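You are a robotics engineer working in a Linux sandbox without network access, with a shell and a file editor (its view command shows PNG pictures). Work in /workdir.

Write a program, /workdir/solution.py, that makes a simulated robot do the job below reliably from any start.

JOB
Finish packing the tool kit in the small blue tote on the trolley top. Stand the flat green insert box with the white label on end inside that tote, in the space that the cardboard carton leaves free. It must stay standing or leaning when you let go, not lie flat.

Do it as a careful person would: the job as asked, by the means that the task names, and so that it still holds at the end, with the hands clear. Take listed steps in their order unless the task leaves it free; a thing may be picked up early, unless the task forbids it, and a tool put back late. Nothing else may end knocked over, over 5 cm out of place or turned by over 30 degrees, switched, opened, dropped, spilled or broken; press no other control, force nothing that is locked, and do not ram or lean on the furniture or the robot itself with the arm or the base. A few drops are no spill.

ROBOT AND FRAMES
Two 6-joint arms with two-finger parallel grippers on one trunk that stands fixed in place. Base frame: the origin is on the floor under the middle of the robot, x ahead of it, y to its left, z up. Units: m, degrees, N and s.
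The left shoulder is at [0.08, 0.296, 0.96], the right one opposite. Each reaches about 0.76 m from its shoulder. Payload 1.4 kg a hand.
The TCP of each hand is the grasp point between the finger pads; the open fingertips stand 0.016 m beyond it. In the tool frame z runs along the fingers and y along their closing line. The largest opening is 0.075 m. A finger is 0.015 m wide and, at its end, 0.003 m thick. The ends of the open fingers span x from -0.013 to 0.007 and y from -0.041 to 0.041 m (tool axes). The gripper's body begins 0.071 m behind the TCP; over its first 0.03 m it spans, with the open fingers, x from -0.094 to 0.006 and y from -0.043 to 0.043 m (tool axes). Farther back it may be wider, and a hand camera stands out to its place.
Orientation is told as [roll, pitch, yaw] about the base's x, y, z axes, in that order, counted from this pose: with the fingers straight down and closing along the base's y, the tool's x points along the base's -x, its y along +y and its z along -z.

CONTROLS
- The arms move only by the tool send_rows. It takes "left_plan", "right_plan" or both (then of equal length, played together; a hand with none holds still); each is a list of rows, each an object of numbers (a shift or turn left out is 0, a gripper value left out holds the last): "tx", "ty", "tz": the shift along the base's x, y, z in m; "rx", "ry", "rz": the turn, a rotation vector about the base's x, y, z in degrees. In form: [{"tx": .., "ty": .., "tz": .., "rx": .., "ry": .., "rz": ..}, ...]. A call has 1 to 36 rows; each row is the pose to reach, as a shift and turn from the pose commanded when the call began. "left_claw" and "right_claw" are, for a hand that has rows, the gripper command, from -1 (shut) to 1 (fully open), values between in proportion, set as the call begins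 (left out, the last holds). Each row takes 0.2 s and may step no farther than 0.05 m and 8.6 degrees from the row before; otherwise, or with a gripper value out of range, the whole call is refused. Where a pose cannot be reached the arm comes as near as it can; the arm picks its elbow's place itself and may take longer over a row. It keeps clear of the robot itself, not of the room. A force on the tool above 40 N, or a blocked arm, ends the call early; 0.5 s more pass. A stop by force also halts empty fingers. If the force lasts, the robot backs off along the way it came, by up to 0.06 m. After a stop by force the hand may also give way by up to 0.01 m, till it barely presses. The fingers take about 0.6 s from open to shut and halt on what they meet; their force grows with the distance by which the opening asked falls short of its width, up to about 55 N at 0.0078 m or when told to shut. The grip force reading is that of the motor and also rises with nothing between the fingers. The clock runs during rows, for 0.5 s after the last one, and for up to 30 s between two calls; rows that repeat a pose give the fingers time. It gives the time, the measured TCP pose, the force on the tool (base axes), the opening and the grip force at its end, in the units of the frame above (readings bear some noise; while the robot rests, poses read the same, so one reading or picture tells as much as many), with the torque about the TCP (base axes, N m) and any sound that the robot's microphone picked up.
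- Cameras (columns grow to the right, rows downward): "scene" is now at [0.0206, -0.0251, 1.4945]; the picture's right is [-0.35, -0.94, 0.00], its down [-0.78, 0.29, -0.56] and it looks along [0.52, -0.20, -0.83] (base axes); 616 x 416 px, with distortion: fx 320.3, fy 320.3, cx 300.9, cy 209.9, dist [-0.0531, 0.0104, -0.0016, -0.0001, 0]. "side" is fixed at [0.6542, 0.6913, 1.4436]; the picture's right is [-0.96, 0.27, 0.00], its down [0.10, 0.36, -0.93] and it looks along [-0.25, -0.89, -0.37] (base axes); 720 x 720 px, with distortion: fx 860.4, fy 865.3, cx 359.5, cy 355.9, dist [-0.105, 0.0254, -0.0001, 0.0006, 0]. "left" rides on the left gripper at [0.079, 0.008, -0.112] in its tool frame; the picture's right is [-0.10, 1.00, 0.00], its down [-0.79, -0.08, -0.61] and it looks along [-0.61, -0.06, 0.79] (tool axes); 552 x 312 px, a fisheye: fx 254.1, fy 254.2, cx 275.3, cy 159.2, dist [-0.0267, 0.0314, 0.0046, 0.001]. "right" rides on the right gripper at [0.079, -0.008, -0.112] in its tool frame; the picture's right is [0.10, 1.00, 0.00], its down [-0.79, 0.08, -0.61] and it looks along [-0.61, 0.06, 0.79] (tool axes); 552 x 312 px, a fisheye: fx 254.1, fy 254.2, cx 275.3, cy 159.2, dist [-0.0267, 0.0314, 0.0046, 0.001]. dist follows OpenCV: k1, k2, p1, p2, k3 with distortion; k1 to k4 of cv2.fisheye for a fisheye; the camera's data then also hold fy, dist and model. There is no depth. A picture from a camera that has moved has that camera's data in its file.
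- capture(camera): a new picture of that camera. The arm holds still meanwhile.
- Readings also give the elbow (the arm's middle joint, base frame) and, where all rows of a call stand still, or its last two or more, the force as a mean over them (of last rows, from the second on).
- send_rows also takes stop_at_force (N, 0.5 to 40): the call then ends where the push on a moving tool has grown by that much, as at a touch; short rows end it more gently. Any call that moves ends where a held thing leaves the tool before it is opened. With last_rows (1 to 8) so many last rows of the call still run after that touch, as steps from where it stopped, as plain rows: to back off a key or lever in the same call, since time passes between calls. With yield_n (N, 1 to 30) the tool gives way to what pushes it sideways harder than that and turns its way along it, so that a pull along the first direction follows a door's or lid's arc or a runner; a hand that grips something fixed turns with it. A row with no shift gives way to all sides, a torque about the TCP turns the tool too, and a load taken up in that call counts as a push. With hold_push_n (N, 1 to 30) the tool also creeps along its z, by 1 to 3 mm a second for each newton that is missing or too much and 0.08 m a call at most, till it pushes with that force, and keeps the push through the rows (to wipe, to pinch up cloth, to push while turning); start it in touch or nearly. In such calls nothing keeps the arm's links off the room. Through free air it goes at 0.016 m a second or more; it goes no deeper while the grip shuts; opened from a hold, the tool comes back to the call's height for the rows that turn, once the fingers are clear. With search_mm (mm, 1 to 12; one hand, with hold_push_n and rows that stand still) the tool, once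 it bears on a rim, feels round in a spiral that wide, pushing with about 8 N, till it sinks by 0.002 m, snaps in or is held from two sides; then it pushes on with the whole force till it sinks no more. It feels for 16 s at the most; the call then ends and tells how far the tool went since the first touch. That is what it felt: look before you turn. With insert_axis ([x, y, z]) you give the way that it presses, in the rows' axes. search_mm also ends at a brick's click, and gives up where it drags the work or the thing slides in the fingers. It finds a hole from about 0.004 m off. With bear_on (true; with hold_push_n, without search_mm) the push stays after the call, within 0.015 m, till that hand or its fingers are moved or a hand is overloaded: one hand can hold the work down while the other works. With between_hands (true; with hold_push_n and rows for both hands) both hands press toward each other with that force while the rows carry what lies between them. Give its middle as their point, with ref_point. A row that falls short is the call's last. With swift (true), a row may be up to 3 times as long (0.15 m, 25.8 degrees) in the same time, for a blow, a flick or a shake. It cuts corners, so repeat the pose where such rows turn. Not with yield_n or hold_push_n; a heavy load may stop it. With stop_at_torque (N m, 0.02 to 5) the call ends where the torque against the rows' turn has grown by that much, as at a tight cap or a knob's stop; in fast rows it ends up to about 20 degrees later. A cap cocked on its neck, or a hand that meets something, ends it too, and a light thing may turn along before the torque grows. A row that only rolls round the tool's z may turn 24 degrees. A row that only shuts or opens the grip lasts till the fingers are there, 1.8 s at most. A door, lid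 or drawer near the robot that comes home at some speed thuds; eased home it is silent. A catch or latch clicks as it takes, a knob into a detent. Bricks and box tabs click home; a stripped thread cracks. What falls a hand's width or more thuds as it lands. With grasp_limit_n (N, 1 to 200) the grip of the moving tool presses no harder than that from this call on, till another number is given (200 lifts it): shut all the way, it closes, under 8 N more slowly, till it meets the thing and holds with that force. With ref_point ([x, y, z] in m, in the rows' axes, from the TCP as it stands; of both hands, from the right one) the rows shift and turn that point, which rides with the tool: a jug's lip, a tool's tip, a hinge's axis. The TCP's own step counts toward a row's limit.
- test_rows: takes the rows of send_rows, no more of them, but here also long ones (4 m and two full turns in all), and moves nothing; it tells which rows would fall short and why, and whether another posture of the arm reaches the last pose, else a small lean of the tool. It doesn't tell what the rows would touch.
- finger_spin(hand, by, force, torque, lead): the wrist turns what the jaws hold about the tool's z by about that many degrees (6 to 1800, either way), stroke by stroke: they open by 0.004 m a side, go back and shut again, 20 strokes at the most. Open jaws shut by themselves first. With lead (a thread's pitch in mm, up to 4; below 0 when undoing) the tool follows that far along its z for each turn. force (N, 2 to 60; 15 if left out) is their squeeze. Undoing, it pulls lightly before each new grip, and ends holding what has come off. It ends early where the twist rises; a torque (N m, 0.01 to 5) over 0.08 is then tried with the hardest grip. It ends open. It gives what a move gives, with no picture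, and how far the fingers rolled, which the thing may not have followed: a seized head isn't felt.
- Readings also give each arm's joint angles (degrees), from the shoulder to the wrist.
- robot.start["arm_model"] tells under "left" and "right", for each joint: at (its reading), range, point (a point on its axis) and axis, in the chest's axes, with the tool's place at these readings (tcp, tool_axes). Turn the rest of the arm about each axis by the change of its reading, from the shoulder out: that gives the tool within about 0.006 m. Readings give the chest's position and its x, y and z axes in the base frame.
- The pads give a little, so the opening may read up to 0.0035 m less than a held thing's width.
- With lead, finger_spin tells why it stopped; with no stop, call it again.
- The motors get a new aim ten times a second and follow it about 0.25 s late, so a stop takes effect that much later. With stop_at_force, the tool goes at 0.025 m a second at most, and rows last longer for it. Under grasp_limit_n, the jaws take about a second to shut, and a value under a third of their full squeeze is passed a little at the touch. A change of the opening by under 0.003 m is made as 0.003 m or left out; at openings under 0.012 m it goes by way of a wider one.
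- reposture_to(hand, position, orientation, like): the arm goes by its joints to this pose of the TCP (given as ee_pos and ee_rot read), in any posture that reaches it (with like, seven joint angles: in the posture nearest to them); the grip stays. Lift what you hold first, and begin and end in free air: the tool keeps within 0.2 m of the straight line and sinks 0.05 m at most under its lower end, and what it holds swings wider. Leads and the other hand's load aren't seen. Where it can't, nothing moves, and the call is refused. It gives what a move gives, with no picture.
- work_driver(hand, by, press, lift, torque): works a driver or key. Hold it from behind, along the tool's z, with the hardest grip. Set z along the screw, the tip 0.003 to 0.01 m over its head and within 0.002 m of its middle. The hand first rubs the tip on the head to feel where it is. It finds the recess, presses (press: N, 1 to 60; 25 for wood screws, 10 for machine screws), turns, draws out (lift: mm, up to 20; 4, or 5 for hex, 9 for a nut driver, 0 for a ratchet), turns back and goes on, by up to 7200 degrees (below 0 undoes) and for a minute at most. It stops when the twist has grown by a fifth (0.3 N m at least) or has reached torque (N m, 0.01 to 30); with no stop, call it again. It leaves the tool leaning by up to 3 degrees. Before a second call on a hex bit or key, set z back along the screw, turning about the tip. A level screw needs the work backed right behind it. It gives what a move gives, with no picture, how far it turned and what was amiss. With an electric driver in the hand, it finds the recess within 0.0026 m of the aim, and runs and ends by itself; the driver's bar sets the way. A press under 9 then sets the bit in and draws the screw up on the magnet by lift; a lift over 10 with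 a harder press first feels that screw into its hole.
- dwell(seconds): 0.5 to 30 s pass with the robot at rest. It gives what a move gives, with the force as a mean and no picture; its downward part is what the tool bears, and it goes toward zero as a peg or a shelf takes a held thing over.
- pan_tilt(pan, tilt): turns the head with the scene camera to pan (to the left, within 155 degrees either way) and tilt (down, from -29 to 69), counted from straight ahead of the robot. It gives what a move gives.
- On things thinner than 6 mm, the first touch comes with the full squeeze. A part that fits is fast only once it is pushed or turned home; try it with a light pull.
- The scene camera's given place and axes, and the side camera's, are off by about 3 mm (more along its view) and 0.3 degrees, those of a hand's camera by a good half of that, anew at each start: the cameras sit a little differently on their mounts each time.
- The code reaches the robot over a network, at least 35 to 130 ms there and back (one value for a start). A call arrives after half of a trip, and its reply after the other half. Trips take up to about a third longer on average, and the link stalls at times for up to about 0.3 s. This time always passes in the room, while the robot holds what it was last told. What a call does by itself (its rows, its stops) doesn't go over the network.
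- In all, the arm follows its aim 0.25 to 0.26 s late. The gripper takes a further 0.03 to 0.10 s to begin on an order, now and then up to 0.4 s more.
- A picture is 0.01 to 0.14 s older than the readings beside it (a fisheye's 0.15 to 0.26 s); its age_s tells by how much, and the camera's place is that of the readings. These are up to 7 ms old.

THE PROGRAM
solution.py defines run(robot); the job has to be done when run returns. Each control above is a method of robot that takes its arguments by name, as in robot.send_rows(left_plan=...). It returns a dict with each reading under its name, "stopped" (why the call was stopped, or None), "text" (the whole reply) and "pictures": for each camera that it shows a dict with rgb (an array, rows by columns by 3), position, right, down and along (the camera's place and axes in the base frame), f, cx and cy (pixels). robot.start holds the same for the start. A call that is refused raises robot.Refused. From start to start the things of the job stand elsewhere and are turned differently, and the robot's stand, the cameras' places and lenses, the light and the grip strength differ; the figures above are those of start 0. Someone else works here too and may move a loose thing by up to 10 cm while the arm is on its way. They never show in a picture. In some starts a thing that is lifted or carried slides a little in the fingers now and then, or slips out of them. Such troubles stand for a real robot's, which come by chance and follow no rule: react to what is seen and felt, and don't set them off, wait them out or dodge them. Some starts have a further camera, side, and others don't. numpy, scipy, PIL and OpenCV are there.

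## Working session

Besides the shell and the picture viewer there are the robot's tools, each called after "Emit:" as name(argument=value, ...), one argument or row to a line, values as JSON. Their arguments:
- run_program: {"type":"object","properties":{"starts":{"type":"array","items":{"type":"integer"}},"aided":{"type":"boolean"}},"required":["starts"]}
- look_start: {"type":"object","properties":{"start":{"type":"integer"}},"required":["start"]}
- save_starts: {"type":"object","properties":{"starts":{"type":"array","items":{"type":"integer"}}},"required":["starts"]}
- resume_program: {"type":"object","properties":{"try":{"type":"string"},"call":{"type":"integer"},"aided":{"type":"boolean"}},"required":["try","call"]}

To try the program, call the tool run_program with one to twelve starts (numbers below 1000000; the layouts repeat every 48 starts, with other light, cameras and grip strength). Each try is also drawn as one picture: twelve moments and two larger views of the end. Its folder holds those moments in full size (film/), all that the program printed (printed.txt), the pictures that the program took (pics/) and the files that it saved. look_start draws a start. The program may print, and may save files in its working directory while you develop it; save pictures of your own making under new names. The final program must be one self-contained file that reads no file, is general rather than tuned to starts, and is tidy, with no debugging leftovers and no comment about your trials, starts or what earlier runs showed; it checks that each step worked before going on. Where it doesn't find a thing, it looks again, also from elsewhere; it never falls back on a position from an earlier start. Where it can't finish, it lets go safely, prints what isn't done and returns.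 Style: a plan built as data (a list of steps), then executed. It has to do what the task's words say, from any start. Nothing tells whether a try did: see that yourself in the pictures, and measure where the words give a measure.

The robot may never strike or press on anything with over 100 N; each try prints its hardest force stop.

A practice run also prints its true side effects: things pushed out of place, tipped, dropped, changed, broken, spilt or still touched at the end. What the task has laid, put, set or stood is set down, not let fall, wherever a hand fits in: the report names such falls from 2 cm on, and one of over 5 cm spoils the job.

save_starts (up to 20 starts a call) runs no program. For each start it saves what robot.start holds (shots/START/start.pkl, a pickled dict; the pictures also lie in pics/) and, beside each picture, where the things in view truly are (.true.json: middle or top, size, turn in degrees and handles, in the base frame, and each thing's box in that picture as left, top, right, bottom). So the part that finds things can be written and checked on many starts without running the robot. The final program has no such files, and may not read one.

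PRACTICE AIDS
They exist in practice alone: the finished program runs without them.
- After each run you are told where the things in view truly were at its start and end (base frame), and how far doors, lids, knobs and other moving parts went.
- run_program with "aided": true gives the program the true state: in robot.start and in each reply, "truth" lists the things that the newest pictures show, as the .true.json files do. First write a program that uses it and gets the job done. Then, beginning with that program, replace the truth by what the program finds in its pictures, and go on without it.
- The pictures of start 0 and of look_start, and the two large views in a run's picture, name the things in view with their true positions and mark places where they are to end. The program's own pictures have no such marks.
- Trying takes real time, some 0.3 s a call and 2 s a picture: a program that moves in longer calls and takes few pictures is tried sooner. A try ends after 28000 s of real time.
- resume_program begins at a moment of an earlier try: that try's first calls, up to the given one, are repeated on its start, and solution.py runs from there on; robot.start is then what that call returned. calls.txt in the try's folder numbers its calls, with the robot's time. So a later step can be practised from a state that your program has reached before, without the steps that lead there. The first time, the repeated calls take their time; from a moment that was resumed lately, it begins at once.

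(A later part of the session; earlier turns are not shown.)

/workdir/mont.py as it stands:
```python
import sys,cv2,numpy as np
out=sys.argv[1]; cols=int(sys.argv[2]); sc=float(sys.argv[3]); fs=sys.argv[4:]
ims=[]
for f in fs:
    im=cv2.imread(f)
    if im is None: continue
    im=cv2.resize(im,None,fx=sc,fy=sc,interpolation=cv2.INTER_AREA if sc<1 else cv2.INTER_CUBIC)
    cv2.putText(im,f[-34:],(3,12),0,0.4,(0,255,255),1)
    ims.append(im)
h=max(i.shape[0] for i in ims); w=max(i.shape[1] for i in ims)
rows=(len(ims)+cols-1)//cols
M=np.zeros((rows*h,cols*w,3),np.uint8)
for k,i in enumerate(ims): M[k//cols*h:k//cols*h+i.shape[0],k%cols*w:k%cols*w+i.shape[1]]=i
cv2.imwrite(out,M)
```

Emit:
look_start(
  start=1,
)

```text
t: 0.0
left_ee_pos: [0.3116, 0.3019, 1.0327]
left_ee_rot: [0.3, -1.6, 0.0]
left_ft_force: [0.4, 0.9, 0.5]
left_ft_torque: [0.0, -0.01, 0.02]
left_gripper_width: 0.075
left_grasp_force: 0.1
left_joint angles: [-0.2, 4.7, 0.0, 87.3, 86.3, 90.3, -0.2]
left_elbow: [0.1021, 0.3, 1.2231]
right_ee_pos: [0.2364, -0.4633, 1.0346]
right_ee_rot: [-0.6, 0.2, -0.3]
right_ft_force: [-0.1, 0.7, 0.9]
right_ft_torque: [-0.01, 0.02, -0.04]
right_gripper_width: 0.075
right_grasp_force: 0.0
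right_joint angles: [-36.2, 1.4, 0.0, 90.8, 87.6, 90.6, -35.9]
right_elbow: [0.0809, -0.3159, 1.2239]
chest position: [-0.0001, -0.0, 0.9602]
chest axes: [[1.0, 0.0, 0.0], [0.0, 1.0, 0.0], [0.0, 0.0, 1.0]]
head pan, tilt: [-16.2, 42.8]
pictures: runs/002_start1/pics/000_scene.png, runs/002_start1/pics/000_right.png, runs/002_start1/pics/000_left.png, runs/002_start1/pics/000_side.png
```

```bash
cd /workdir; python3 mont.py pics/m1.png 2 1.3 runs/002_start1/pics/000_scene.png runs/002_start1/pics/000_right.png runs/002_start1/pics/000_side.png runs/002_start1/pics/000_left.png;  python3 mont.py pics/m2.png 3 0.9 $(for i in 2 3 4 5 6 7; do echo shots/$i/pics/000_side.png; done)
```

```text
(no output)
```

View /workdir/pics/m1.png

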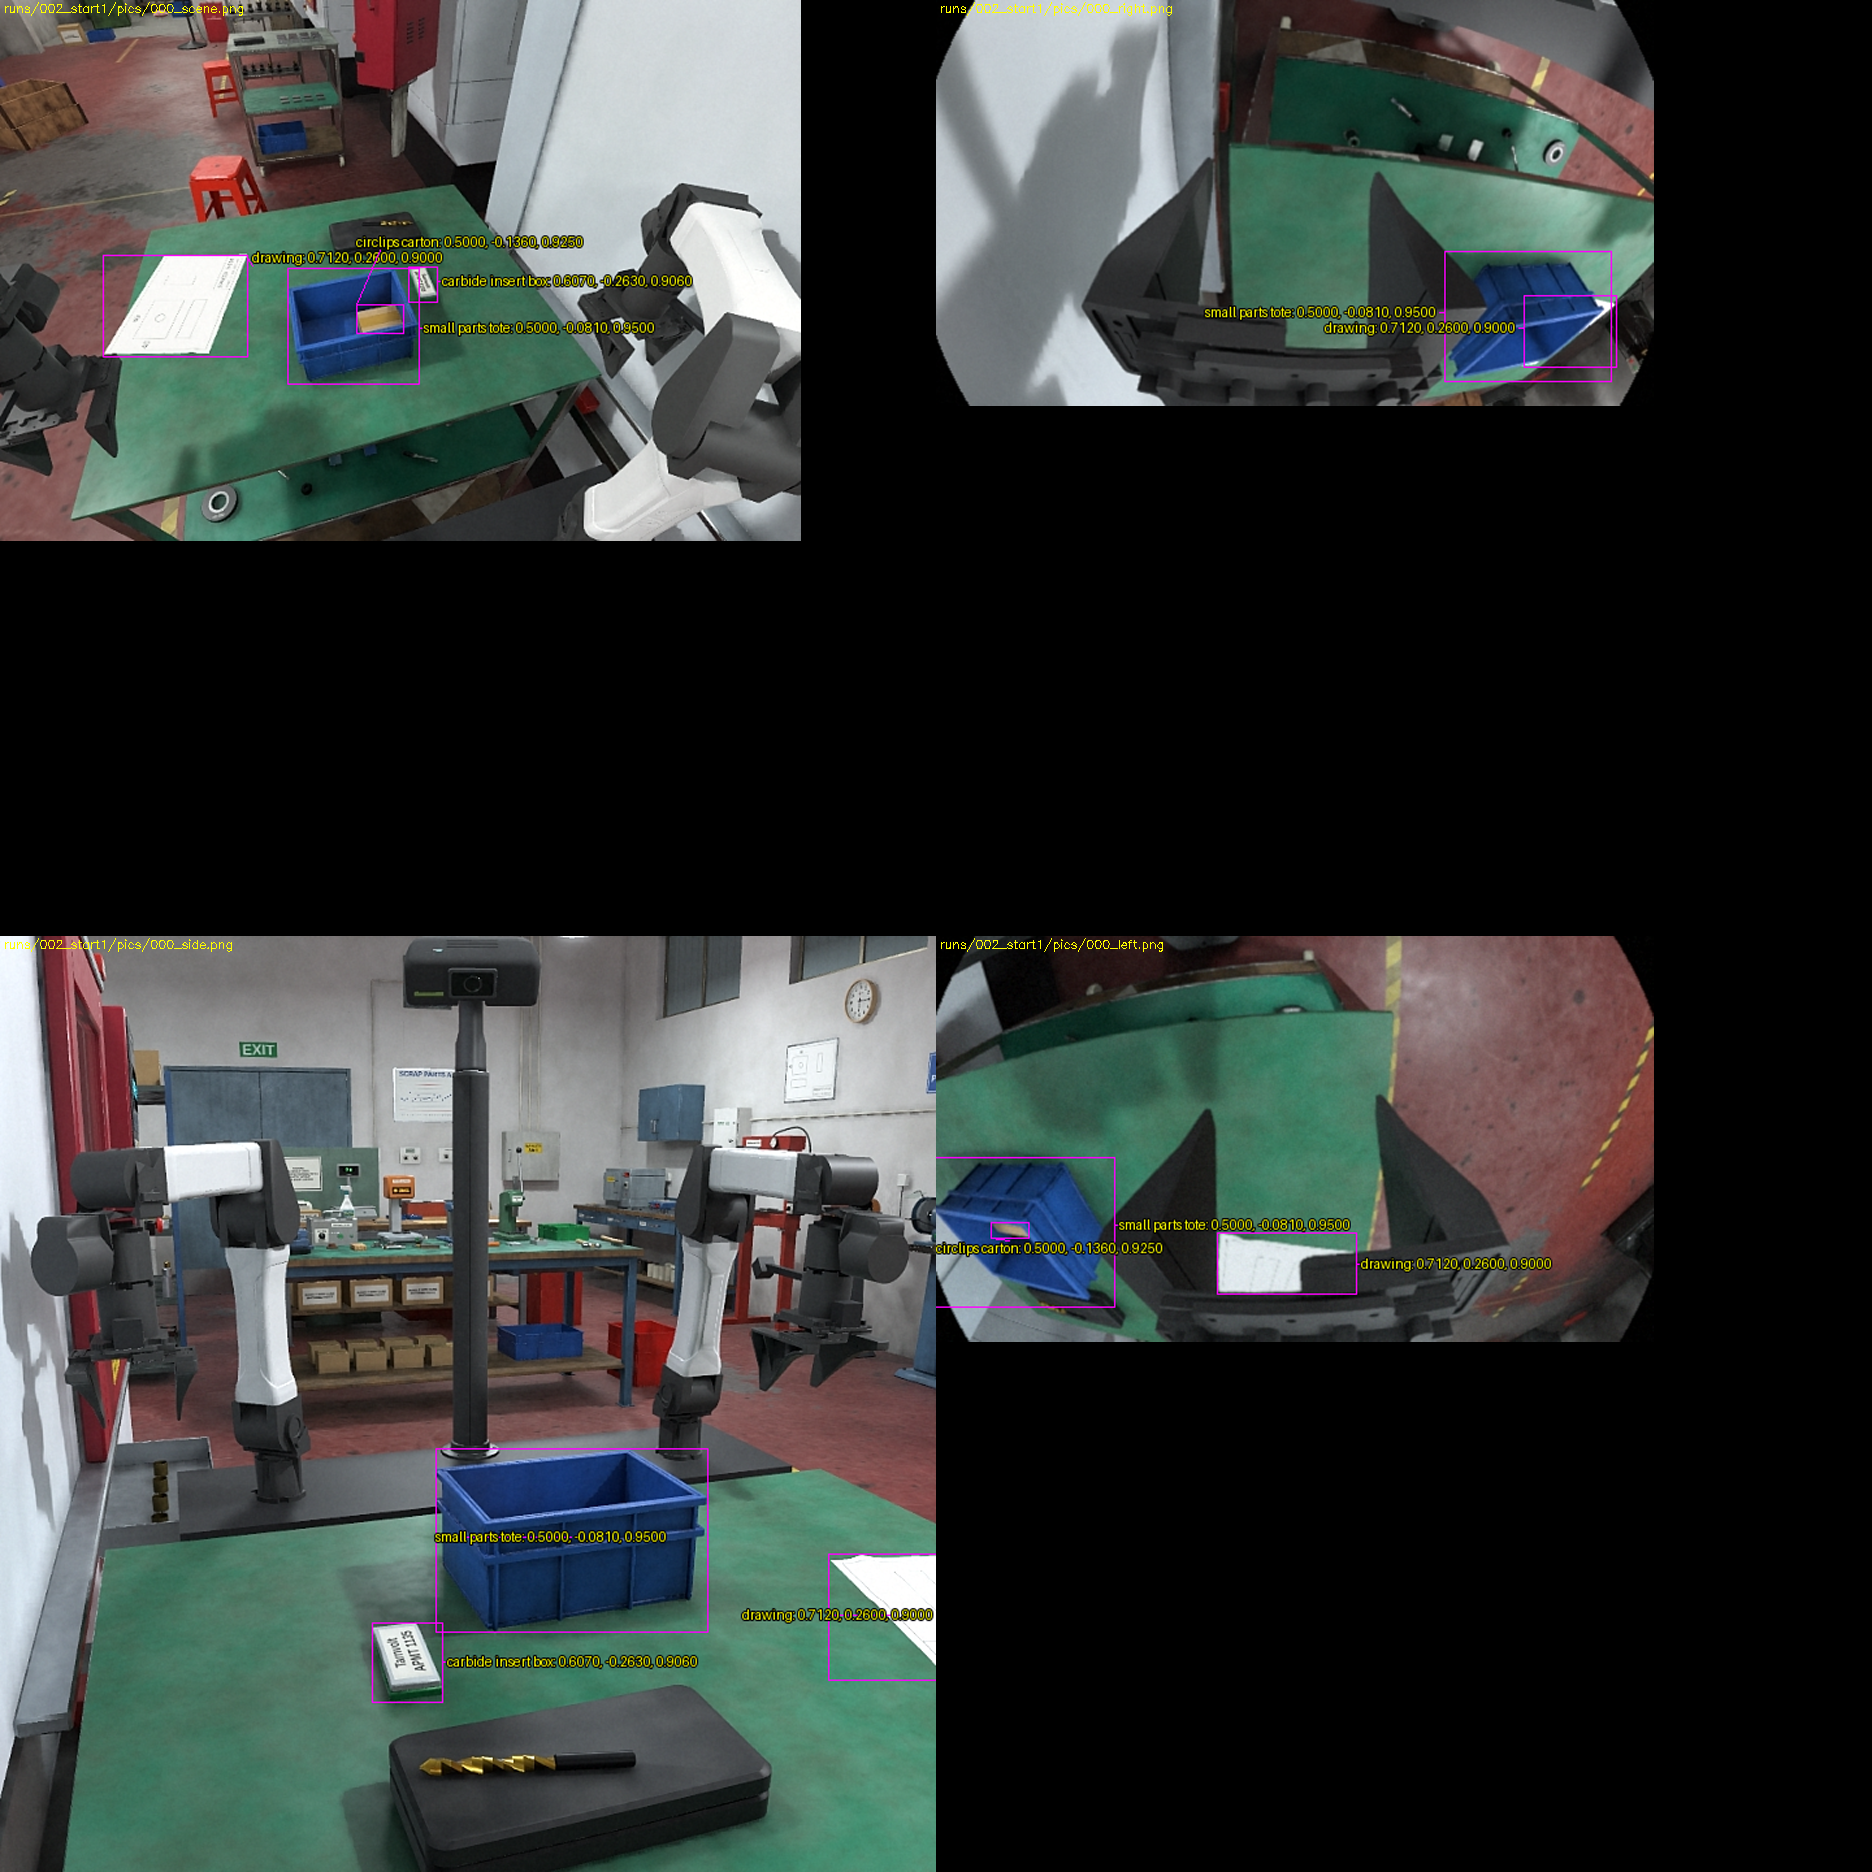

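View /workdir/pics/m2.png

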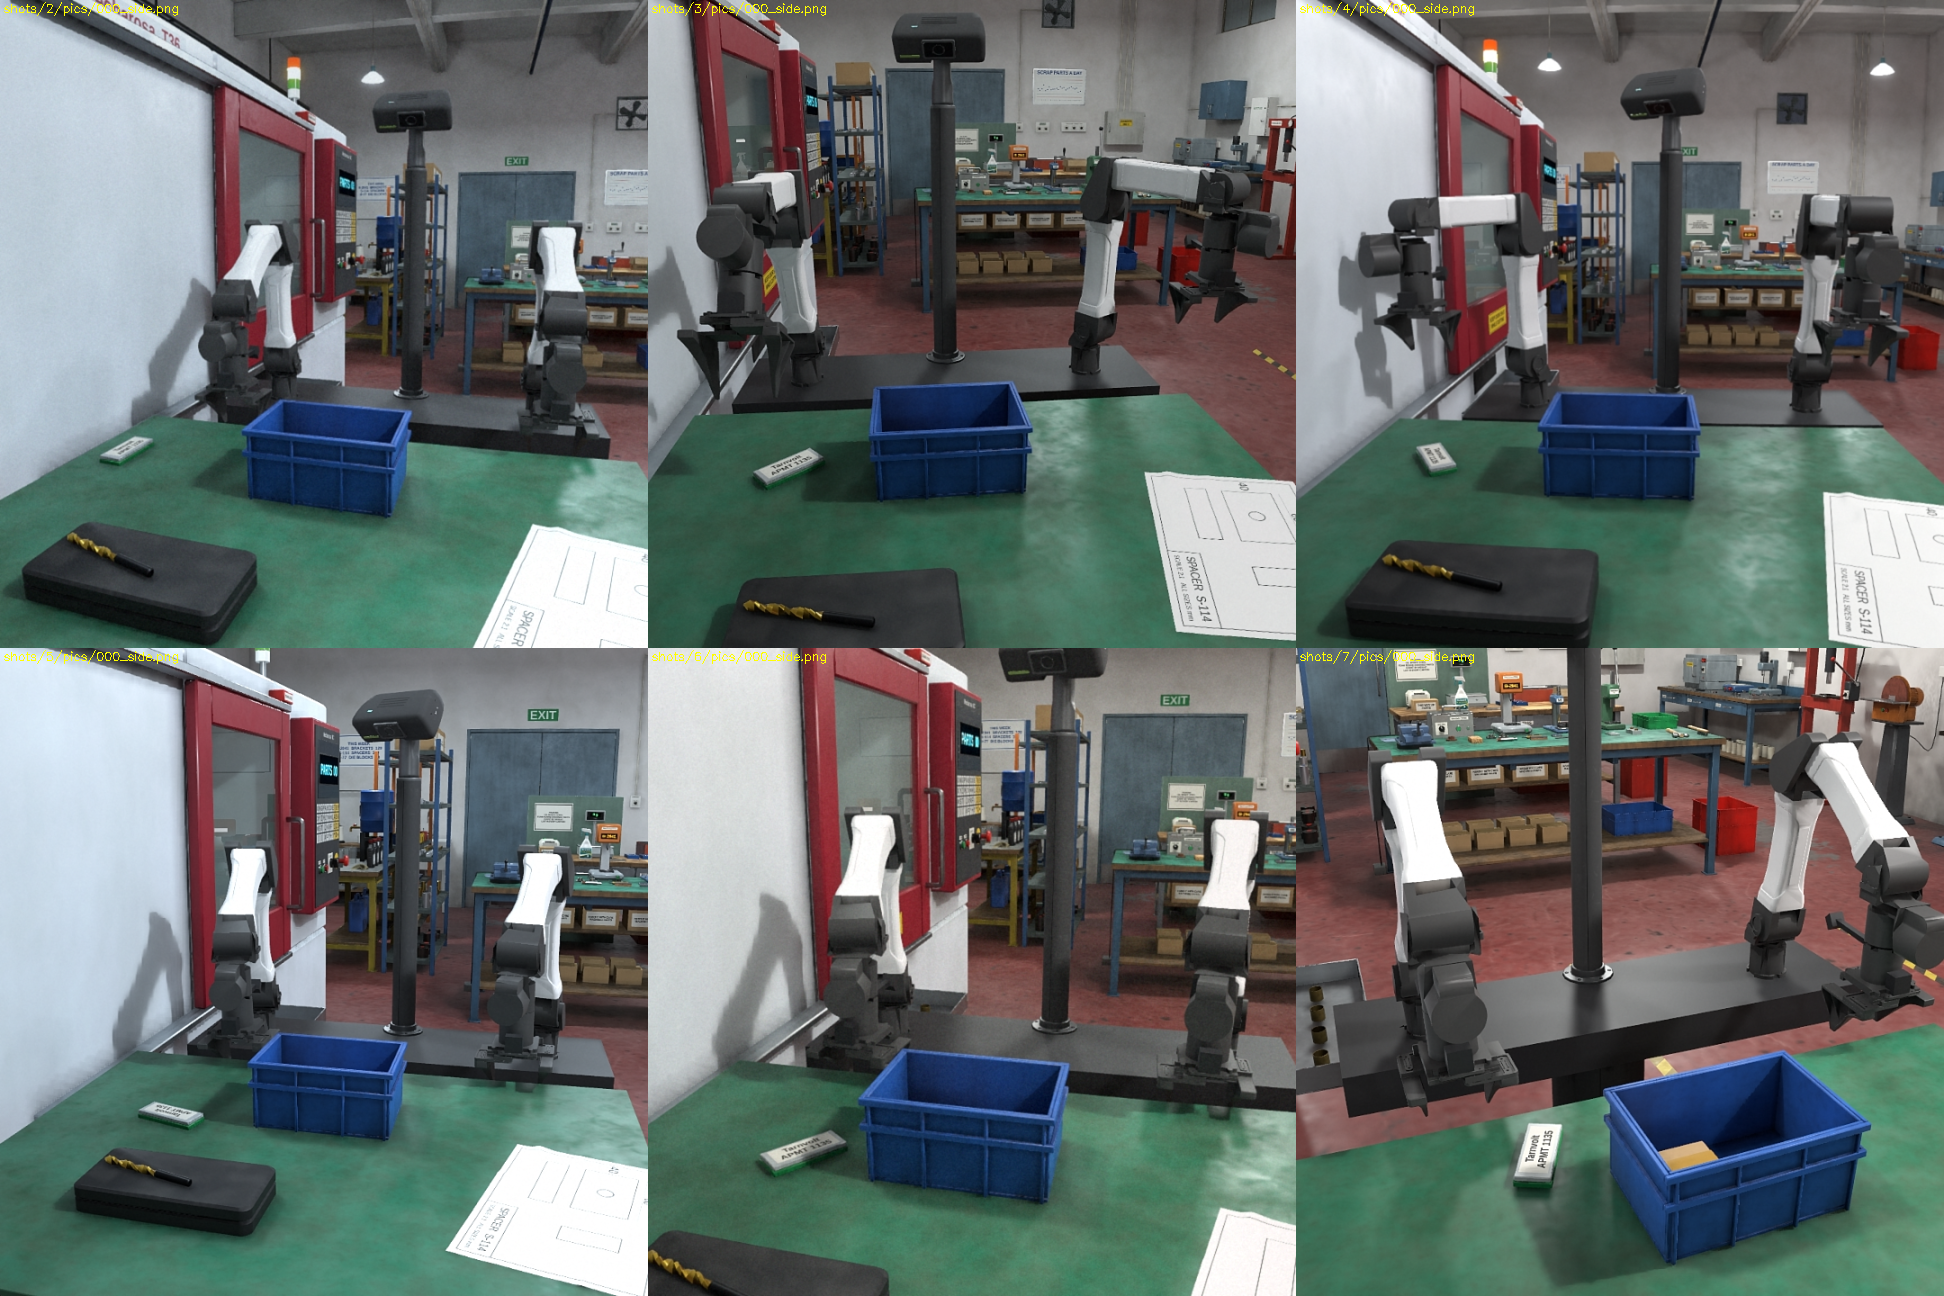

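```bash
cd /workdir; cat > dev.py <<'E'
import numpy as np, cv2, pickle, json, glob
from scipy.spatial.transform import Rotation as Rot
DOWN=np.diag([-1.,1.,-1.])
def toolR(rpy): return Rot.from_euler('xyz',rpy,degrees=True).as_matrix()@DOWN
def project(p,P):
    P=np.atleast_2d(P); R=np.array([p['right'],p['down'],p['along']],float)
    c=(P-np.array(p['position']))@R.T
    d=p['dist']
    if p['model']=='fisheye':
        r=np.hypot(c[:,0],c[:,1]); th=np.arctan2(r,c[:,2]); t2=th*th
        s=th*(1+t2*(d[0]+t2*(d[1]+t2*(d[2]+t2*d[3]))))/np.maximum(r,1e-9)
        x,y=c[:,0]*s,c[:,1]*s
    else:
        a,b=c[:,0]/c[:,2],c[:,1]/c[:,2]; r2=a*a+b*b
        k=1+r2*(d[0]+r2*(d[1]+r2*d[4]))
        x=a*k+2*d[2]*a*b+d[3]*(r2+2*a*a); y=b*k+d[2]*(r2+2*b*b)+2*d[3]*a*b
    return np.c_[p['f']*x+p['cx'],p['fy']*y+p['cy']]
def load(n): return pickle.load(open(f'shots/{n}/start.pkl','rb'))
def truth(n):
    th={}
    for f in glob.glob(f'shots/{n}/pics/*.true.json'):
        for t in json.load(open(f))['things']: th[t['name']]=t
    return th
E
cat > t1.py <<'E'
from dev import *
s=load(0); p=s['pictures']['side']; im=p['rgb'][:,:,::-1].copy()
im=(255*(im/255.)**0.55).astype(np.uint8)
K=5; x0,y0,x1,y1=290,240,520,510
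c=cv2.resize(im[y0:y1,x0:x1],None,fx=K,fy=K,interpolation=cv2.INTER_CUBIC)
R=toolR(s['right_ee_rot']); t=np.array(s['right_ee_pos'])
def P(q): 
    u=project(p,t+np.array(q)@R.T)[0]; return (int((u[0]-x0+.5)*K),int((u[1]-y0+.5)*K))
for x in np.arange(-0.14,0.121,0.02):
    cv2.line(c,P([x,0,-0.26]),P([x,0,0.02]),(0,255,255),1); cv2.putText(c,'%d'%round(x*1000),P([x,0,0.025]),0,.45,(0,0,255),1)
for z in np.arange(-0.26,0.021,0.02):
    cv2.line(c,P([-.14,0,z]),P([.12,0,z]),(0,255,255),1); cv2.putText(c,'%d'%round(z*1000),P([-.15,0,z]),0,.45,(0,0,255),1)
cv2.circle(c,P([0.079,-0.008,-0.112]),5,(0,0,255),2)
cv2.imwrite('pics/m1.png',c)
E
python3 t1.py
```

```text
(no output)
```

View /workdir/pics/m1.png

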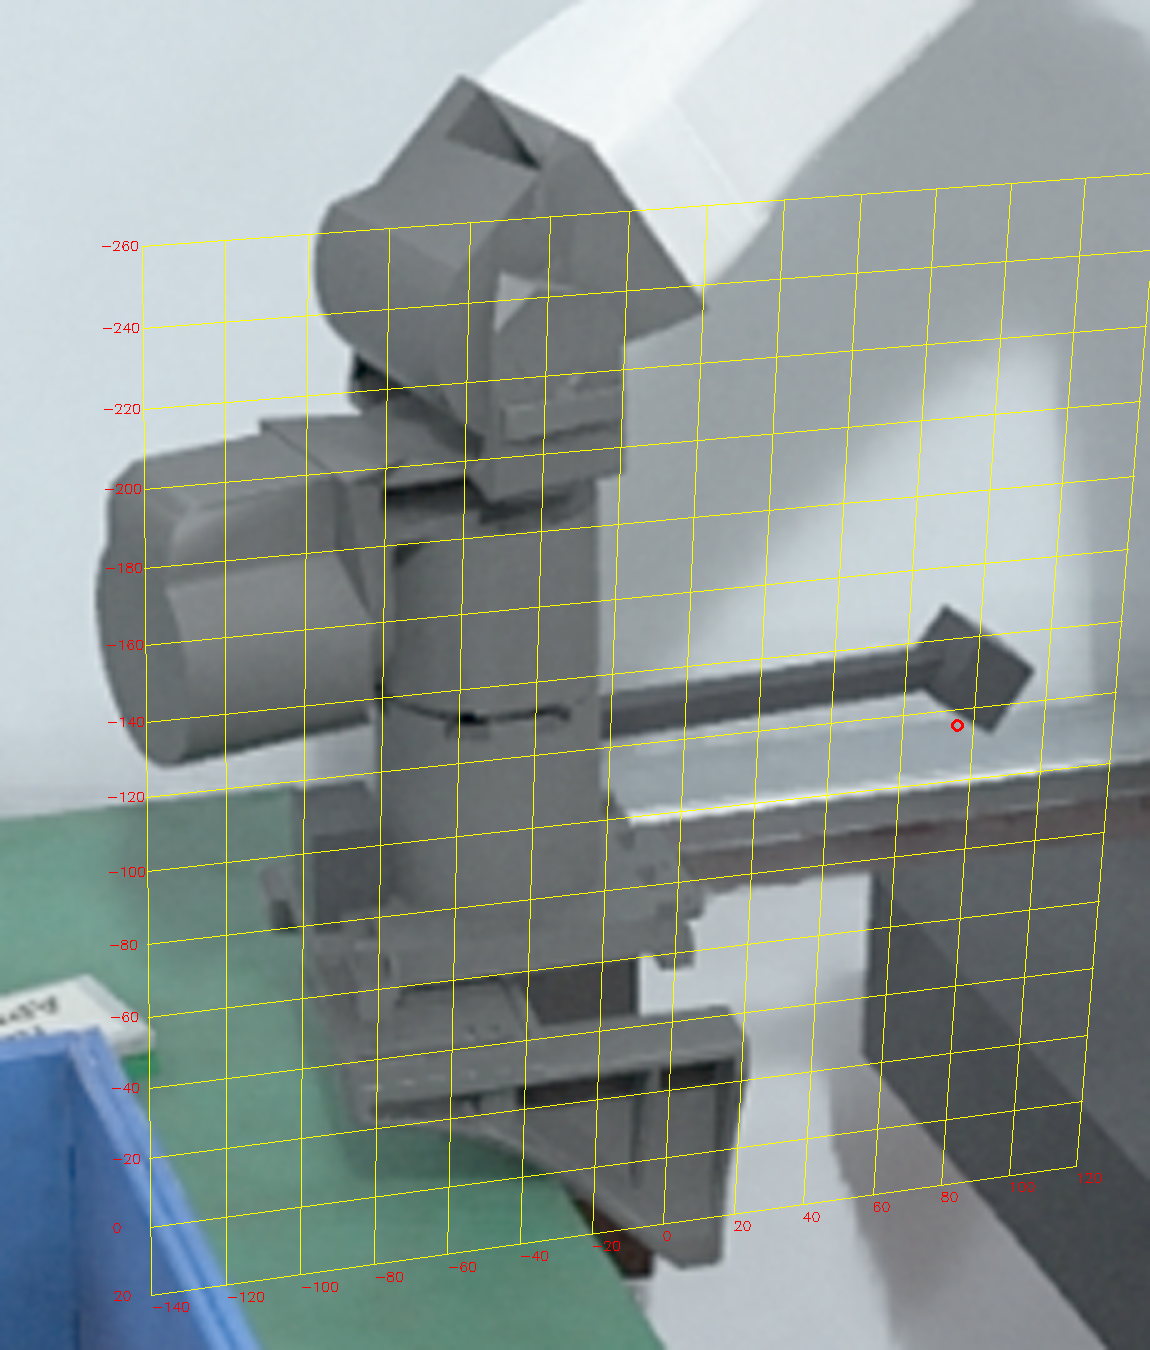

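```bash
cd /workdir; cat > lib0.py <<'E'
import numpy as np, cv2, pickle
from scipy.spatial.transform import Rotation as Rot, Slerp
DOWN=np.diag([-1.,1.,-1.])
def rot(ax,d): return Rot.from_euler(ax,d,degrees=True).as_matrix()
BASE=np.array([0.06,-0.3,0.96]); SH=0.02; L1=0.264; L2=0.2523; L3=0.074; BEND=13.76; WT=np.array([0.0425,0,0.1676])
LO=np.array([-148,-88,2,-88,2,-118.]); HI=np.array([173,118,175,88,178,118.])
def fk(q):
    a=np.radians([q[1],q[1]+q[2]-BEND,q[1]+q[2]+q[3]]); L=np.array([L1,L2,L3])
    W=BASE+rot('z',q[0])@np.array([SH+L@np.sin(a),0,L@np.cos(a)])
    R=rot('z',q[0])@rot('y',q[1]+q[2]+q[3])@rot('x',q[4]-90)@rot('z',q[5])
    return W+R@WT,R
def ik(p,R):
    W=p-R@WT-BASE; q1=np.degrees(np.arctan2(W[1],W[0]))
    ph,q5,q6=Rot.from_matrix(rot('z',-q1)@R).as_euler('YXZ',degrees=True); ph%=360
    r=np.hypot(W[0],W[1])-SH-L3*np.sin(np.radians(ph)); z=W[2]-L3*np.cos(np.radians(ph)); d=np.hypot(r,z)
    c=np.clip((d*d-L1*L1-L2*L2)/(2*L1*L2),-1,1); e=np.arccos(c)
    q2=np.degrees(np.arctan2(r,z)-np.arctan2(L2*np.sin(e),L1+L2*np.cos(e))); q3=np.degrees(e)+BEND
    return np.array([q1,q2,q3,ph-q2-q3,q5+90,q6]),L1+L2-d
class H:
    def __init__(s,robot): s.r=robot; s.last=robot.start; s.n=0; s.log=[]
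    def pose(s): return np.array(s.last['right_ee_pos']),Rot.from_euler('xyz',s.last['right_ee_rot'],degrees=True).as_matrix()@DOWN
    def q(s): return np.delete(s.last['right_joint angles'],2)
    def show(s,tag):
        l=s.last; print(tag,'t',l['t'],l['right_ee_pos'],l['right_ee_rot'],'F',l['right_ft_force'],'w',l['right_gripper_width'],l['right_grasp_force'],'q',s.q(),l['stopped'] or '')
    def path(s,poses,**kw):
        p0,R0=s.pose(); rows=[]
        for p,R in poses:
            v=Rot.from_matrix(R@R0.T).as_rotvec(degrees=True); d=p-p0
            rows.append(dict(tx=d[0],ty=d[1],tz=d[2],rx=v[0],ry=v[1],rz=v[2]))
        rows=[{k:float(x) for k,x in r.items()} for r in rows]
        s.last=s.r.send_rows(right_plan=rows,**kw); return s.last
    def line(s,p,R=None,step=0.03,turn=7,**kw):
        p0,R0=s.pose(); R=R0 if R is None else R; p=np.array(p)
        v=Rot.from_matrix(R@R0.T).as_rotvec(); n=int(max(np.linalg.norm(p-p0)/step,np.degrees(np.linalg.norm(v))/turn))+1
        return s.path([(p0+(p-p0)*k/n,Rot.from_rotvec(v*k/n).as_matrix()@R0) for k in range(1,n+1)],**kw)
    def grip(s,c,n=5,**kw):
        s.last=s.r.send_rows(right_plan=[{}]*n,right_claw=c,**kw); return s.last
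    def cap(s,c):
        o=s.r.capture(camera=c); s.log.append(o); return o
def thing(o,name='carbide insert box'):
    for t in o.get('truth',[]):
        if t['name']==name: return t
E
cat > exp.py <<'E'
def run(robot):
    h=H(robot); b=thing(robot.start); print(b); h.show('start')
    p,R=h.pose(); h.line(p+[0,0,0.1]); h.show('up'); print(h.last['text'], list(h.last.keys()))
    yaw=(b['yaw']+90)%180-90
    R=rot('z',yaw)@rot('y',-20)@DOWN; ax=rot('z',yaw)[:,0]
    g=np.array(b['centre'])-0.040*ax; g[2]=0.92
    hov=g-R[:,2]*0.07
    print(ik(hov,R),ik(g,R))
    h.line(hov,R); h.show('hov'); print(hov)
    h.line(hov,R); h.show('hov'); 
    o=h.cap('right'); print(o['text']); h.cap('scene'); h.cap('side')
    h.line(g+[0,0,0.01],R,step=0.015); h.show('g+'); 
    h.line(g+[0,0,0.01],R,step=0.015); h.show('g+'); h.cap('right')
    h.line(g-[0,0,0.01],R,step=0.003,stop_at_force=6); h.show('touch'); print(h.last['text'])
    p,_=h.pose(); h.line(p+[0,0,0.003],h.pose()[1]); h.show('back')
    h.grip(-1,grasp_limit_n=20); h.show('grip'); print(h.last['text']); print(thing(h.cap('right')))
    h.line(g+[-0.03,0,0.10],R,step=0.015); h.show('lift'); print(thing(h.cap('side'))); h.cap('right')
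    for f in (10,6,4,3,2,1.5,1):
        h.grip(-1,n=8,grasp_limit_n=f); h.show('limit %s'%f); print(thing(h.cap('right')))
    h.cap('side'); h.cap('scene')
    pickle.dump(h.log,open('log.pkl','wb'))
E
cat lib0.py exp.py > solution.py; python3 -c "
from lib0 import *
q=[10.97,7.58,118.65,53.18,90.24,10.96]; print(fk(q)); print(ik(*fk(q)))
print(fk([-36.2,1.4,90.8,87.6,90.6,-35.9]))"
```

```text
(array([ 0.30278605, -0.24542361,  0.88321489]), array([[-9.99940517e-01, -1.41217336e-04,  1.09061131e-02],
       [-1.64704790e-04,  9.99997669e-01, -2.15273632e-03],
       [-1.09057837e-02, -2.15440455e-03, -9.99938209e-01]]))
(array([ 10.97,   7.58, 118.65,  53.18,  90.24,  10.96]), np.float64(0.20146676113555217))
(array([ 0.23795518, -0.46329907,  1.03303205]), array([[-0.99998062,  0.00523651, -0.00336803],
       [ 0.00527165,  0.99993085, -0.0105118 ],
       [ 0.00331275, -0.01052935, -0.99993908]]))
```

Emit:
run_program(
  starts=[0],
  aided=true,
)

```text
start 0: the program ran to its end; ended at 34 s after 32 calls; force stops 0; side effects: carbide insert box is still touched; picture: runs/003_start0/film.png
truly, at the start (base frame, m): carbide insert box middle [0.477, -0.297, 0.906], turned 14.0 degrees; small parts tote middle [0.55, -0.031, 0.95], turned -90.0 degrees; circlips carton middle [0.55, -0.086, 0.925], turned -90.0 degrees; hand tap middle [0.429, -0.148, 0.526], turned 60.0 degrees; flange nut middle [0.43, 0.135, 0.528], turned -90.0 degrees; ring gauge middle [0.45, 0.335, 0.528], turned -90.0 degrees; steel bush middle [0.5, -0.255, 0.54], turned -90.0 degrees; hand tap middle [0.498, 0.203, 0.524], turned 40.0 degrees
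truly, at the end (base frame, m): carbide insert box middle [0.419, -0.302, 0.951], turned 15.0 degrees; small parts tote middle [0.55, -0.031, 0.95], turned -90.0 degrees; circlips carton middle [0.55, -0.086, 0.925], turned -90.0 degrees; flange nut middle [0.43, 0.135, 0.528], turned -90.0 degrees; ring gauge middle [0.45, 0.335, 0.528], turned -90.0 degrees; hand tap middle [0.498, 0.203, 0.524], turned 40.0 degrees
99]
chest axes: [[1.0, 0.0, 0.0], [0.0, 1.0, 0.0], [0.0, 0.0, 1.0]]
head pan, tilt: [-20.7, 55.9]
{'name': 'carbide insert box', 'centre': [0.477, -0.295, 0.906], 'size': [0.096, 0.04, 0.013], 'yaw': 12.0, 'tilt': 0, 'foot_top_z': [0.9, 0.913]}
lift t 16.0 [0.4079, -0.3069, 1.0109] [0.3, -18.5, 13.8] F [0.3, 1.2, -3.5] w 0.0394 16.2 q [ -1.8   9.8  86.5  65.9  84.9 -14.8] 
{'name': 'carbide insert box', 'centre': [0.449, -0.295, 0.991], 'size': [0.096, 0.04, 0.013], 'yaw': 12.0, 'tilt': 1, 'foot_top_z': [0.983, 0.999]}
limit 10 t 18.6 [0.4079, -0.3068, 1.0112] [0.2, -18.5, 13.8] F [1.6, 0.1, -2.0] w 0.0396 12.0 q [ -1.7   9.7  86.5  65.9  84.9 -14.7] 
{'name': 'carbide insert box', 'centre': [0.449, -0.296, 0.991], 'size': [0.096, 0.04, 0.013], 'yaw': 12.0, 'tilt': 2, 'foot_top_z': [0.983, 0.999]}
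limit 6 t 21.0 [0.4078, -0.3067, 1.0114] [0.2, -18.5, 13.8] F [1.4, 0.5, -2.2] w 0.0398 6.9 q [ -1.7   9.7  86.5  65.9  84.9 -14.7] 
{'name': 'carbide insert box', 'centre': [0.418, -0.301, 0.948], 'size': [0.096, 0.04, 0.013], 'yaw': 15.0, 'tilt': 74, 'foot_top_z': [0.9, 0.996]}
limit 4 t 23.4 [0.4081, -0.3069, 1.0114] [0.2, -18.6, 13.8] F [1.5, 0.3, -1.4] w 0.0398 6.3 q [ -1.7   9.7  86.5  65.9  84.9 -14.7] 
{'name': 'carbide insert box', 'centre': [0.418, -0.301, 0.948], 'size': [0.096, 0.04, 0.013], 'yaw': 15.0, 'tilt': 74, 'foot_top_z': [0.9, 0.996]}
limit 3 t 25.8 [0.4081, -0.3069, 1.0116] [0.2, -18.6, 13.8] F [1.8, 0.1, -0.8] w 0.0398 6.2 q [ -1.7   9.7  86.5  65.9  84.9 -14.7] 
{'name': 'carbide insert box', 'centre': [0.418, -0.301, 0.949], 'size': [0.096, 0.04, 0.013], 'yaw': 15.0, 'tilt': 74, 'foot_top_z': [0.9, 0.997]}
limit 2 t 28.3 [0.4081, -0.3069, 1.0117] [0.2, -18.6, 13.8] F [1.1, 0.7, -1.1] w 0.0398 6.8 q [ -1.7   9.7  86.4  65.9  84.9 -14.7] 
{'name': 'carbide insert box', 'centre': [0.418, -0.301, 0.949], 'size': [0.096, 0.04, 0.013], 'yaw': 15.0, 'tilt': 74, 'foot_top_z': [0.901, 0.997]}
limit 1.5 t 30.7 [0.4078, -0.307, 1.0122] [0.2, -18.7, 13.8] F [4.2, 0.1, -0.4] w 0.0398 5.6 q [ -1.7   9.6  86.4  65.9  84.9 -14.7] 
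{'name': 'carbide insert box', 'centre': [0.418, -0.301, 0.949], 'size': [0.096, 0.04, 0.013], 'yaw': 15.0, 'tilt': 74, 'foot_top_z': [0.901, 0.997]}
limit 1 t 33.6 [0.4082, -0.307, 1.0138] [0.1, -18.9, 13.8] F [1.9, 0.0, 0.1] w 0.0398 6.2 q [ -1.7   9.5  86.3  66.   84.9 -14.7] 
{'name': 'carbide insert box', 'centre': [0.419, -0.302, 0.951], 'size': [0.096, 0.04, 0.013], 'yaw': 15.0, 'tilt': 73, 'foot_top_z': [0.903, 0.999]}
```

```bash
cd /workdir; ls runs/003_start0 runs/003_start0/pics; cut -c1-260 runs/003_start0/printed.txt | grep -v '^left_\|^chest\|^head' | head -70; cat runs/003_start0/calls.txt | cut -c1-150 | head -20
```

```text
runs/003_start0:
calls.txt
film
film.png
log.pkl
pics
printed.txt
solution.py

runs/003_start0/pics:
000_left.json
000_left.png
000_right.json
000_right.png
000_scene.json
000_scene.png
000_side.json
000_side.png
004_right.json
004_right.png
005_scene.json
005_scene.png
006_side.json
006_side.png
009_right.json
009_right.png
014_right.json
014_right.png
017_side.json
017_side.png
018_right.json
018_right.png
020_right.json
020_right.png
022_right.json
022_right.png
025_right.json
025_right.png
027_right.json
027_right.png
030_right.json
030_right.png
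032_right.json
032_right.png
035_right.json
035_right.png
036_side.json
036_side.png
037_scene.json
037_scene.png
{'name': 'carbide insert box', 'centre': [0.477, -0.297, 0.906], 'size': [0.096, 0.04, 0.013], 'yaw': 14.0, 'tilt': 0, 'foot_top_z': [0.9, 0.913]}
start t 0.0 [0.3012, -0.2456, 0.8845] [-0.1, -0.6, 0.0] F [0.2, 0.3, 0.5] w 0.0751 0.1 q [ 11.    7.6 118.6  53.2  90.2  11. ] 
up t 1.4 [0.299, -0.2463, 0.9787] [-0.3, 0.1, 0.0] F [-1.1, -0.3, -2.1] w 0.0751 0.1 q [ 10.9   3.6 101.3  75.3  90.3  11. ] 
t: 1.4
right_ee_pos: [0.299, -0.2463, 0.9787]
right_ee_rot: [-0.3, 0.1, 0.0]
right_ft_force: [-1.1, -0.3, -2.1]
right_ft_torque: [-0.01, -0.08, 0.0]
right_gripper_width: 0.0751
right_grasp_force: 0.1
right_joint angles: [10.9, 3.6, 0.0, 101.3, 75.3, 90.3, 11.0]
right_elbow: [0.096, -0.2931, 1.2229]
right joints allow a turn about the tool's z of: [110.0, -140.0]
(array([ -2.82358369,   9.14361011,  93.0170084 ,  58.63142948,
        84.31901795, -15.86154629]), np.float64(0.1185777745988375)) (array([ -1.72521393,  15.43489822, 100.36133093,  44.89597563,
        84.68129271, -14.8198433 ]), np.float64(0.14046936797943105))
hov t 3.1 [0.4115, -0.3102, 0.9915] [0.1, -20.3, 13.7] F [-6.2, 1.4, -3.1] w 0.0751 0.0 q [ -2.5   8.6  92.6  59.3  84.4 -15.2] 
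[ 0.41495792 -0.31246883  0.98577848]
hov t 3.9 [0.4166, -0.313, 0.9844] [0.1, -19.7, 14.0] F [-3.6, 1.4, -2.4] w 0.0751 0.0 q [ -2.8  10.2  92.2  58.7  84.3 -15.8] 
taken
g+ t 5.9 [0.444, -0.3094, 0.9367] [-0.2, -21.1, 14.4] F [2.1, -1.5, 2.1] w 0.0751 0.0 q [ -2.1  15.5  96.7  47.4  84.4 -15.4] 
g+ t 6.8 [0.4366, -0.3049, 0.9275] [0.3, -19.7, 13.8] F [1.3, -0.7, 1.5] w 0.0751 0.0 q [ -1.5  15.5  98.6  46.9  84.6 -14.5] 
touch t 8.7 [0.4354, -0.3053, 0.9225] [0.0, -19.8, 13.9] F [-2.9, 0.5, -0.2] w 0.0751 0.0 q [ -1.4  15.3 100.1  45.5  84.8 -14.5] stopped in row 6 (right hand): the force on the tool changed by as much as was asked; the commanded pose now lies on the row's lin
t: 8.7
right_ee_pos: [0.4354, -0.3053, 0.9225]
right_ee_rot: [0.0, -19.8, 13.9]
right_ft_force: [-2.9, 0.5, -0.2]
right_ft_torque: [0.03, 0.05, 0.01]
right_gripper_width: 0.0751
right_grasp_force: 0.0
right_joint angles: [-1.4, 15.3, 0.0, 100.1, 45.5, 84.8, -14.5]
right_elbow: [0.15, -0.3021, 1.215]
right joints allow a turn about the tool's z of: [140.0, -100.0]
stopped in row 6 (right hand): the force on the tool changed by as much as was asked; the commanded pose now lies on the row's line, as far along as the tool got
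back t 9.6 [0.435, -0.3058, 0.9228] [0.0, -19.8, 13.9] F [-2.0, -0.4, -1.9] w 0.0751 0.1 q [ -1.5  15.2 100.   45.6  84.8 -14.5] 
grip t 13.6 [0.4357, -0.3054, 0.9247] [-0.1, -19.8, 14.1] F [-0.2, -0.9, 1.0] w 0.0394 16.3 q [ -1.4  15.3  99.6  45.9  84.9 -14.6] 
t: 13.6
right_ee_pos: [0.4357, -0.3054, 0.9247]
right_ee_rot: [-0.1, -19.8, 14.1]
right_ft_force: [-0.2, -0.9, 1.0]
right_mean force: [-1.53, -0.15, -0.45]
right_ft_torque: [0.02, -0.02, 0.01]
right_gripper_width: 0.0394
right_grasp_force: 16.3
right_joint angles: [-1.4, 15.3, 0.0, 99.6, 45.9, 84.9, -14.6]
right_elbow: [0.149, -0.302, 1.2149]
right joints allow a turn about the tool's z of: [140.0, -100.0]
{'name': 'carbide insert box', 'centre': [0.477, -0.295, 0.906], 'size': [0.096, 0.04, 0.013], 'yaw': 12.0, 'tilt': 0, 'foot_top_z': [0.9, 0.913]}
lift t 16.0 [0.4079, -0.3069, 1.0109] [0.3, -18.5, 13.8] F [0.3, 1.2, -3.5] w 0.0394 16.2 q [ -1.8   9.8  86.5  65.9  84.9 -14.8] 
{'name': 'carbide insert box', 'centre': [0.449, -0.295, 0.991], 'size': [0.096, 0.04, 0.013], 'yaw': 12.0, 'tilt': 1, 'foot_top_z': [0.983, 0.999]}
limit 10 t 18.6 [0.4079, -0.3068, 1.0112] [0.2, -18.5, 13.8] F [1.6, 0.1, -2.0] w 0.0396 12.0 q [ -1.7   9.7  86.5  65.9  84.9 -14.7] 
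{'name': 'carbide insert box', 'centre': [0.449, -0.296, 0.991], 'size': [0.096, 0.04, 0.013], 'yaw': 12.0, 'tilt': 2, 'foot_top_z': [0.983, 0.999]}
limit 6 t 21.0 [0.4078, -0.3067, 1.0114] [0.2, -18.5, 13.8] F [1.4, 0.5, -2.2] w 0.0398 6.9 q [ -1.7   9.7  86.5  65.9  84.9 -14.7] 
{'name': 'carbide insert box', 'centre': [0.418, -0.301, 0.948], 'size': [0.096, 0.04, 0.013], 'yaw': 15.0, 'tilt': 74, 'foot_top_z': [0.9, 0.996]}
limit 4 t 23.4 [0.4081, -0.3069, 1.0114] [0.2, -18.6, 13.8] F [1.5, 0.3, -1.4] w 0.0398 6.3 q [ -1.7   9.7  86.5  65.9  84.9 -14.7] 
{'name': 'carbide insert box', 'centre': [0.418, -0.301, 0.948], 'size': [0.096, 0.04, 0.013], 'yaw': 15.0, 'tilt': 74, 'foot_top_z': [0.9, 0.996]}
limit 3 t 25.8 [0.4081, -0.3069, 1.0116] [0.2, -18.6, 13.8] F [1.8, 0.1, -0.8] w 0.0398 6.2 q [ -1.7   9.7  86.5  65.9  84.9 -14.7] 
{'name': 'carbide insert box', 'centre': [0.418, -0.301, 0.949], 'size': [0.096, 0.04, 0.013], 'yaw': 15.0, 'tilt': 74, 'foot_top_z': [0.9, 0.997]}
limit 2 t 28.3 [0.4081, -0.3069, 1.0117] [0.2, -18.6, 13.8] F [1.1, 0.7, -1.1] w 0.0398 6.8 q [ -1.7   9.7  86.4  65.9  84.9 -14.7] 
{'name': 'carbide insert box', 'centre': [0.418, -0.301, 0.949], 'size': [0.096, 0.04, 0.013], 'yaw': 15.0, 'tilt': 74, 'foot_top_z': [0.901, 0.997]}
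limit 1.5 t 30.7 [0.4078, -0.307, 1.0122] [0.2, -18.7, 13.8] F [4.2, 0.1, -0.4] w 0.0398 5.6 q [ -1.7   9.6  86.4  65.9  84.9 -14.7] 
{'name': 'carbide insert box', 'centre': [0.418, -0.301, 0.949], 'size': [0.096, 0.04, 0.013], 'yaw': 15.0, 'tilt': 74, 'foot_top_z': [0.901, 0.997]}
limit 1 t 33.6 [0.4082, -0.307, 1.0138] [0.1, -18.9, 13.8] F [1.9, 0.0, 0.1] w 0.0398 6.2 q [ -1.7   9.5  86.3  66.   84.9 -14.7] 
{'name': 'carbide insert box', 'centre': [0.419, -0.302, 0.951], 'size': [0.096, 0.04, 0.013], 'yaw': 15.0, 'tilt': 73, 'foot_top_z': [0.903, 0.999]}
1 1.4 s send_rows
2 3.1 s send_rows
3 3.9 s send_rows
4 4.1 s capture
5 4.3 s capture
6 4.4 s capture
7 5.9 s send_rows
8 6.8 s send_rows
9 6.9 s capture
10 8.7 s send_rows
11 9.6 s send_rows
12 13.6 s send_rows
13 13.9 s capture
14 16.0 s send_rows
15 16.1 s capture
16 16.3 s capture
17 18.6 s send_rows
18 18.7 s capture
19 21.0 s send_rows
20 21.1 s capture
```

View /workdir/runs/003_start0/film.png

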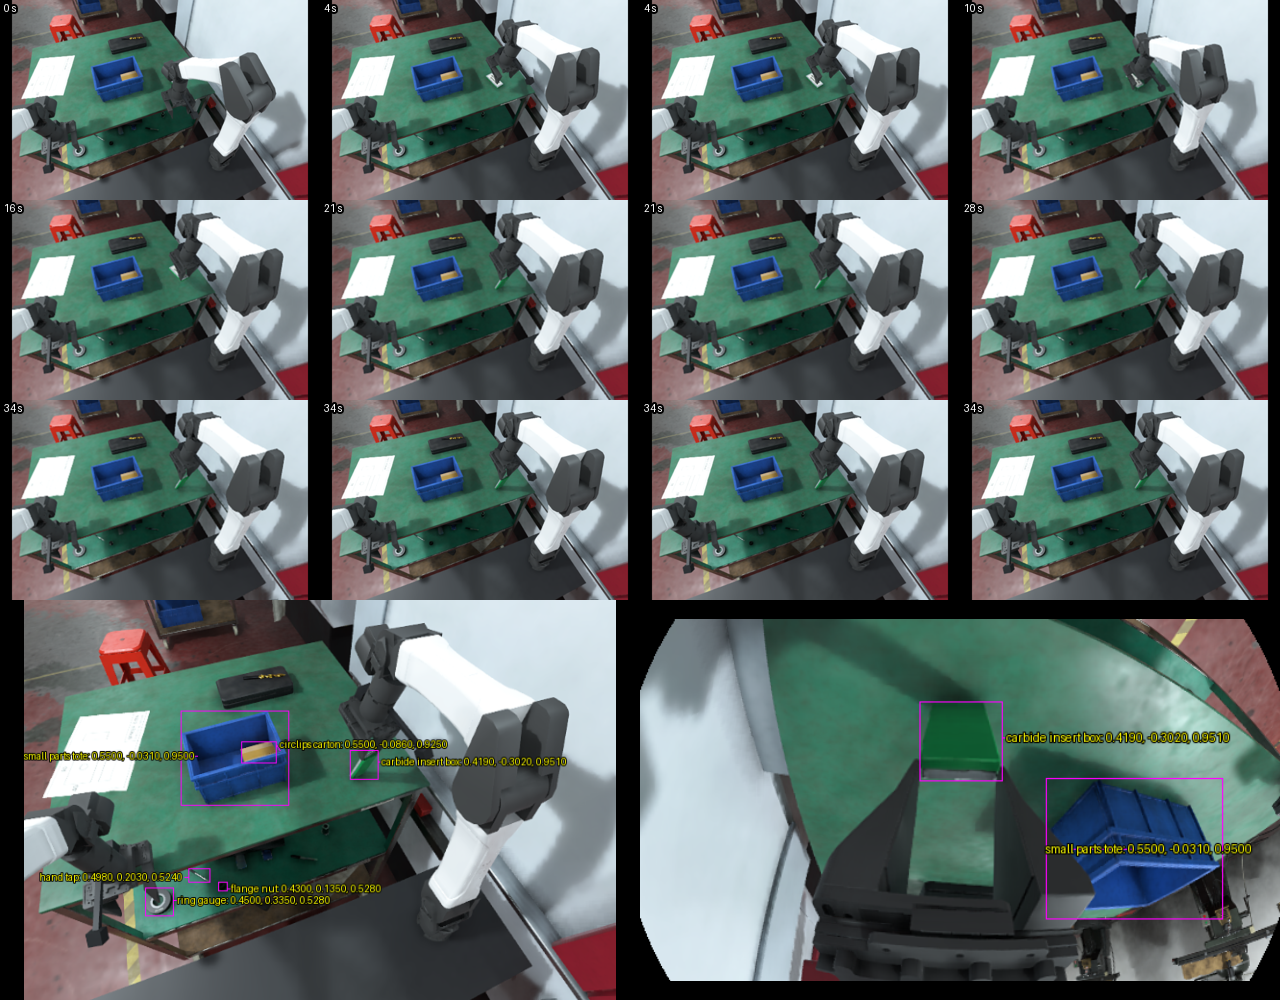

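```bash
cd /workdir; R=runs/003_start0/pics; python3 mont.py pics/m1.png 2 1.5 $R/004_right.png $R/009_right.png $R/014_right.png $R/018_right.png; cat $R/004_right.json
```

```text
{"position": [0.3094, -0.347, 1.064], "right": [-0.3287, 0.9438, -0.0333], "down": [0.5001, 0.2038, 0.8416], "along": [0.8012, 0.26, -0.5389], "f": 254.1, "cx": 275.3, "cy": 159.2, "fy": 254.2, "dist": [-0.0267, 0.0314, 0.0046, 0.001], "model": "fisheye", "age_s": 0.198}
```

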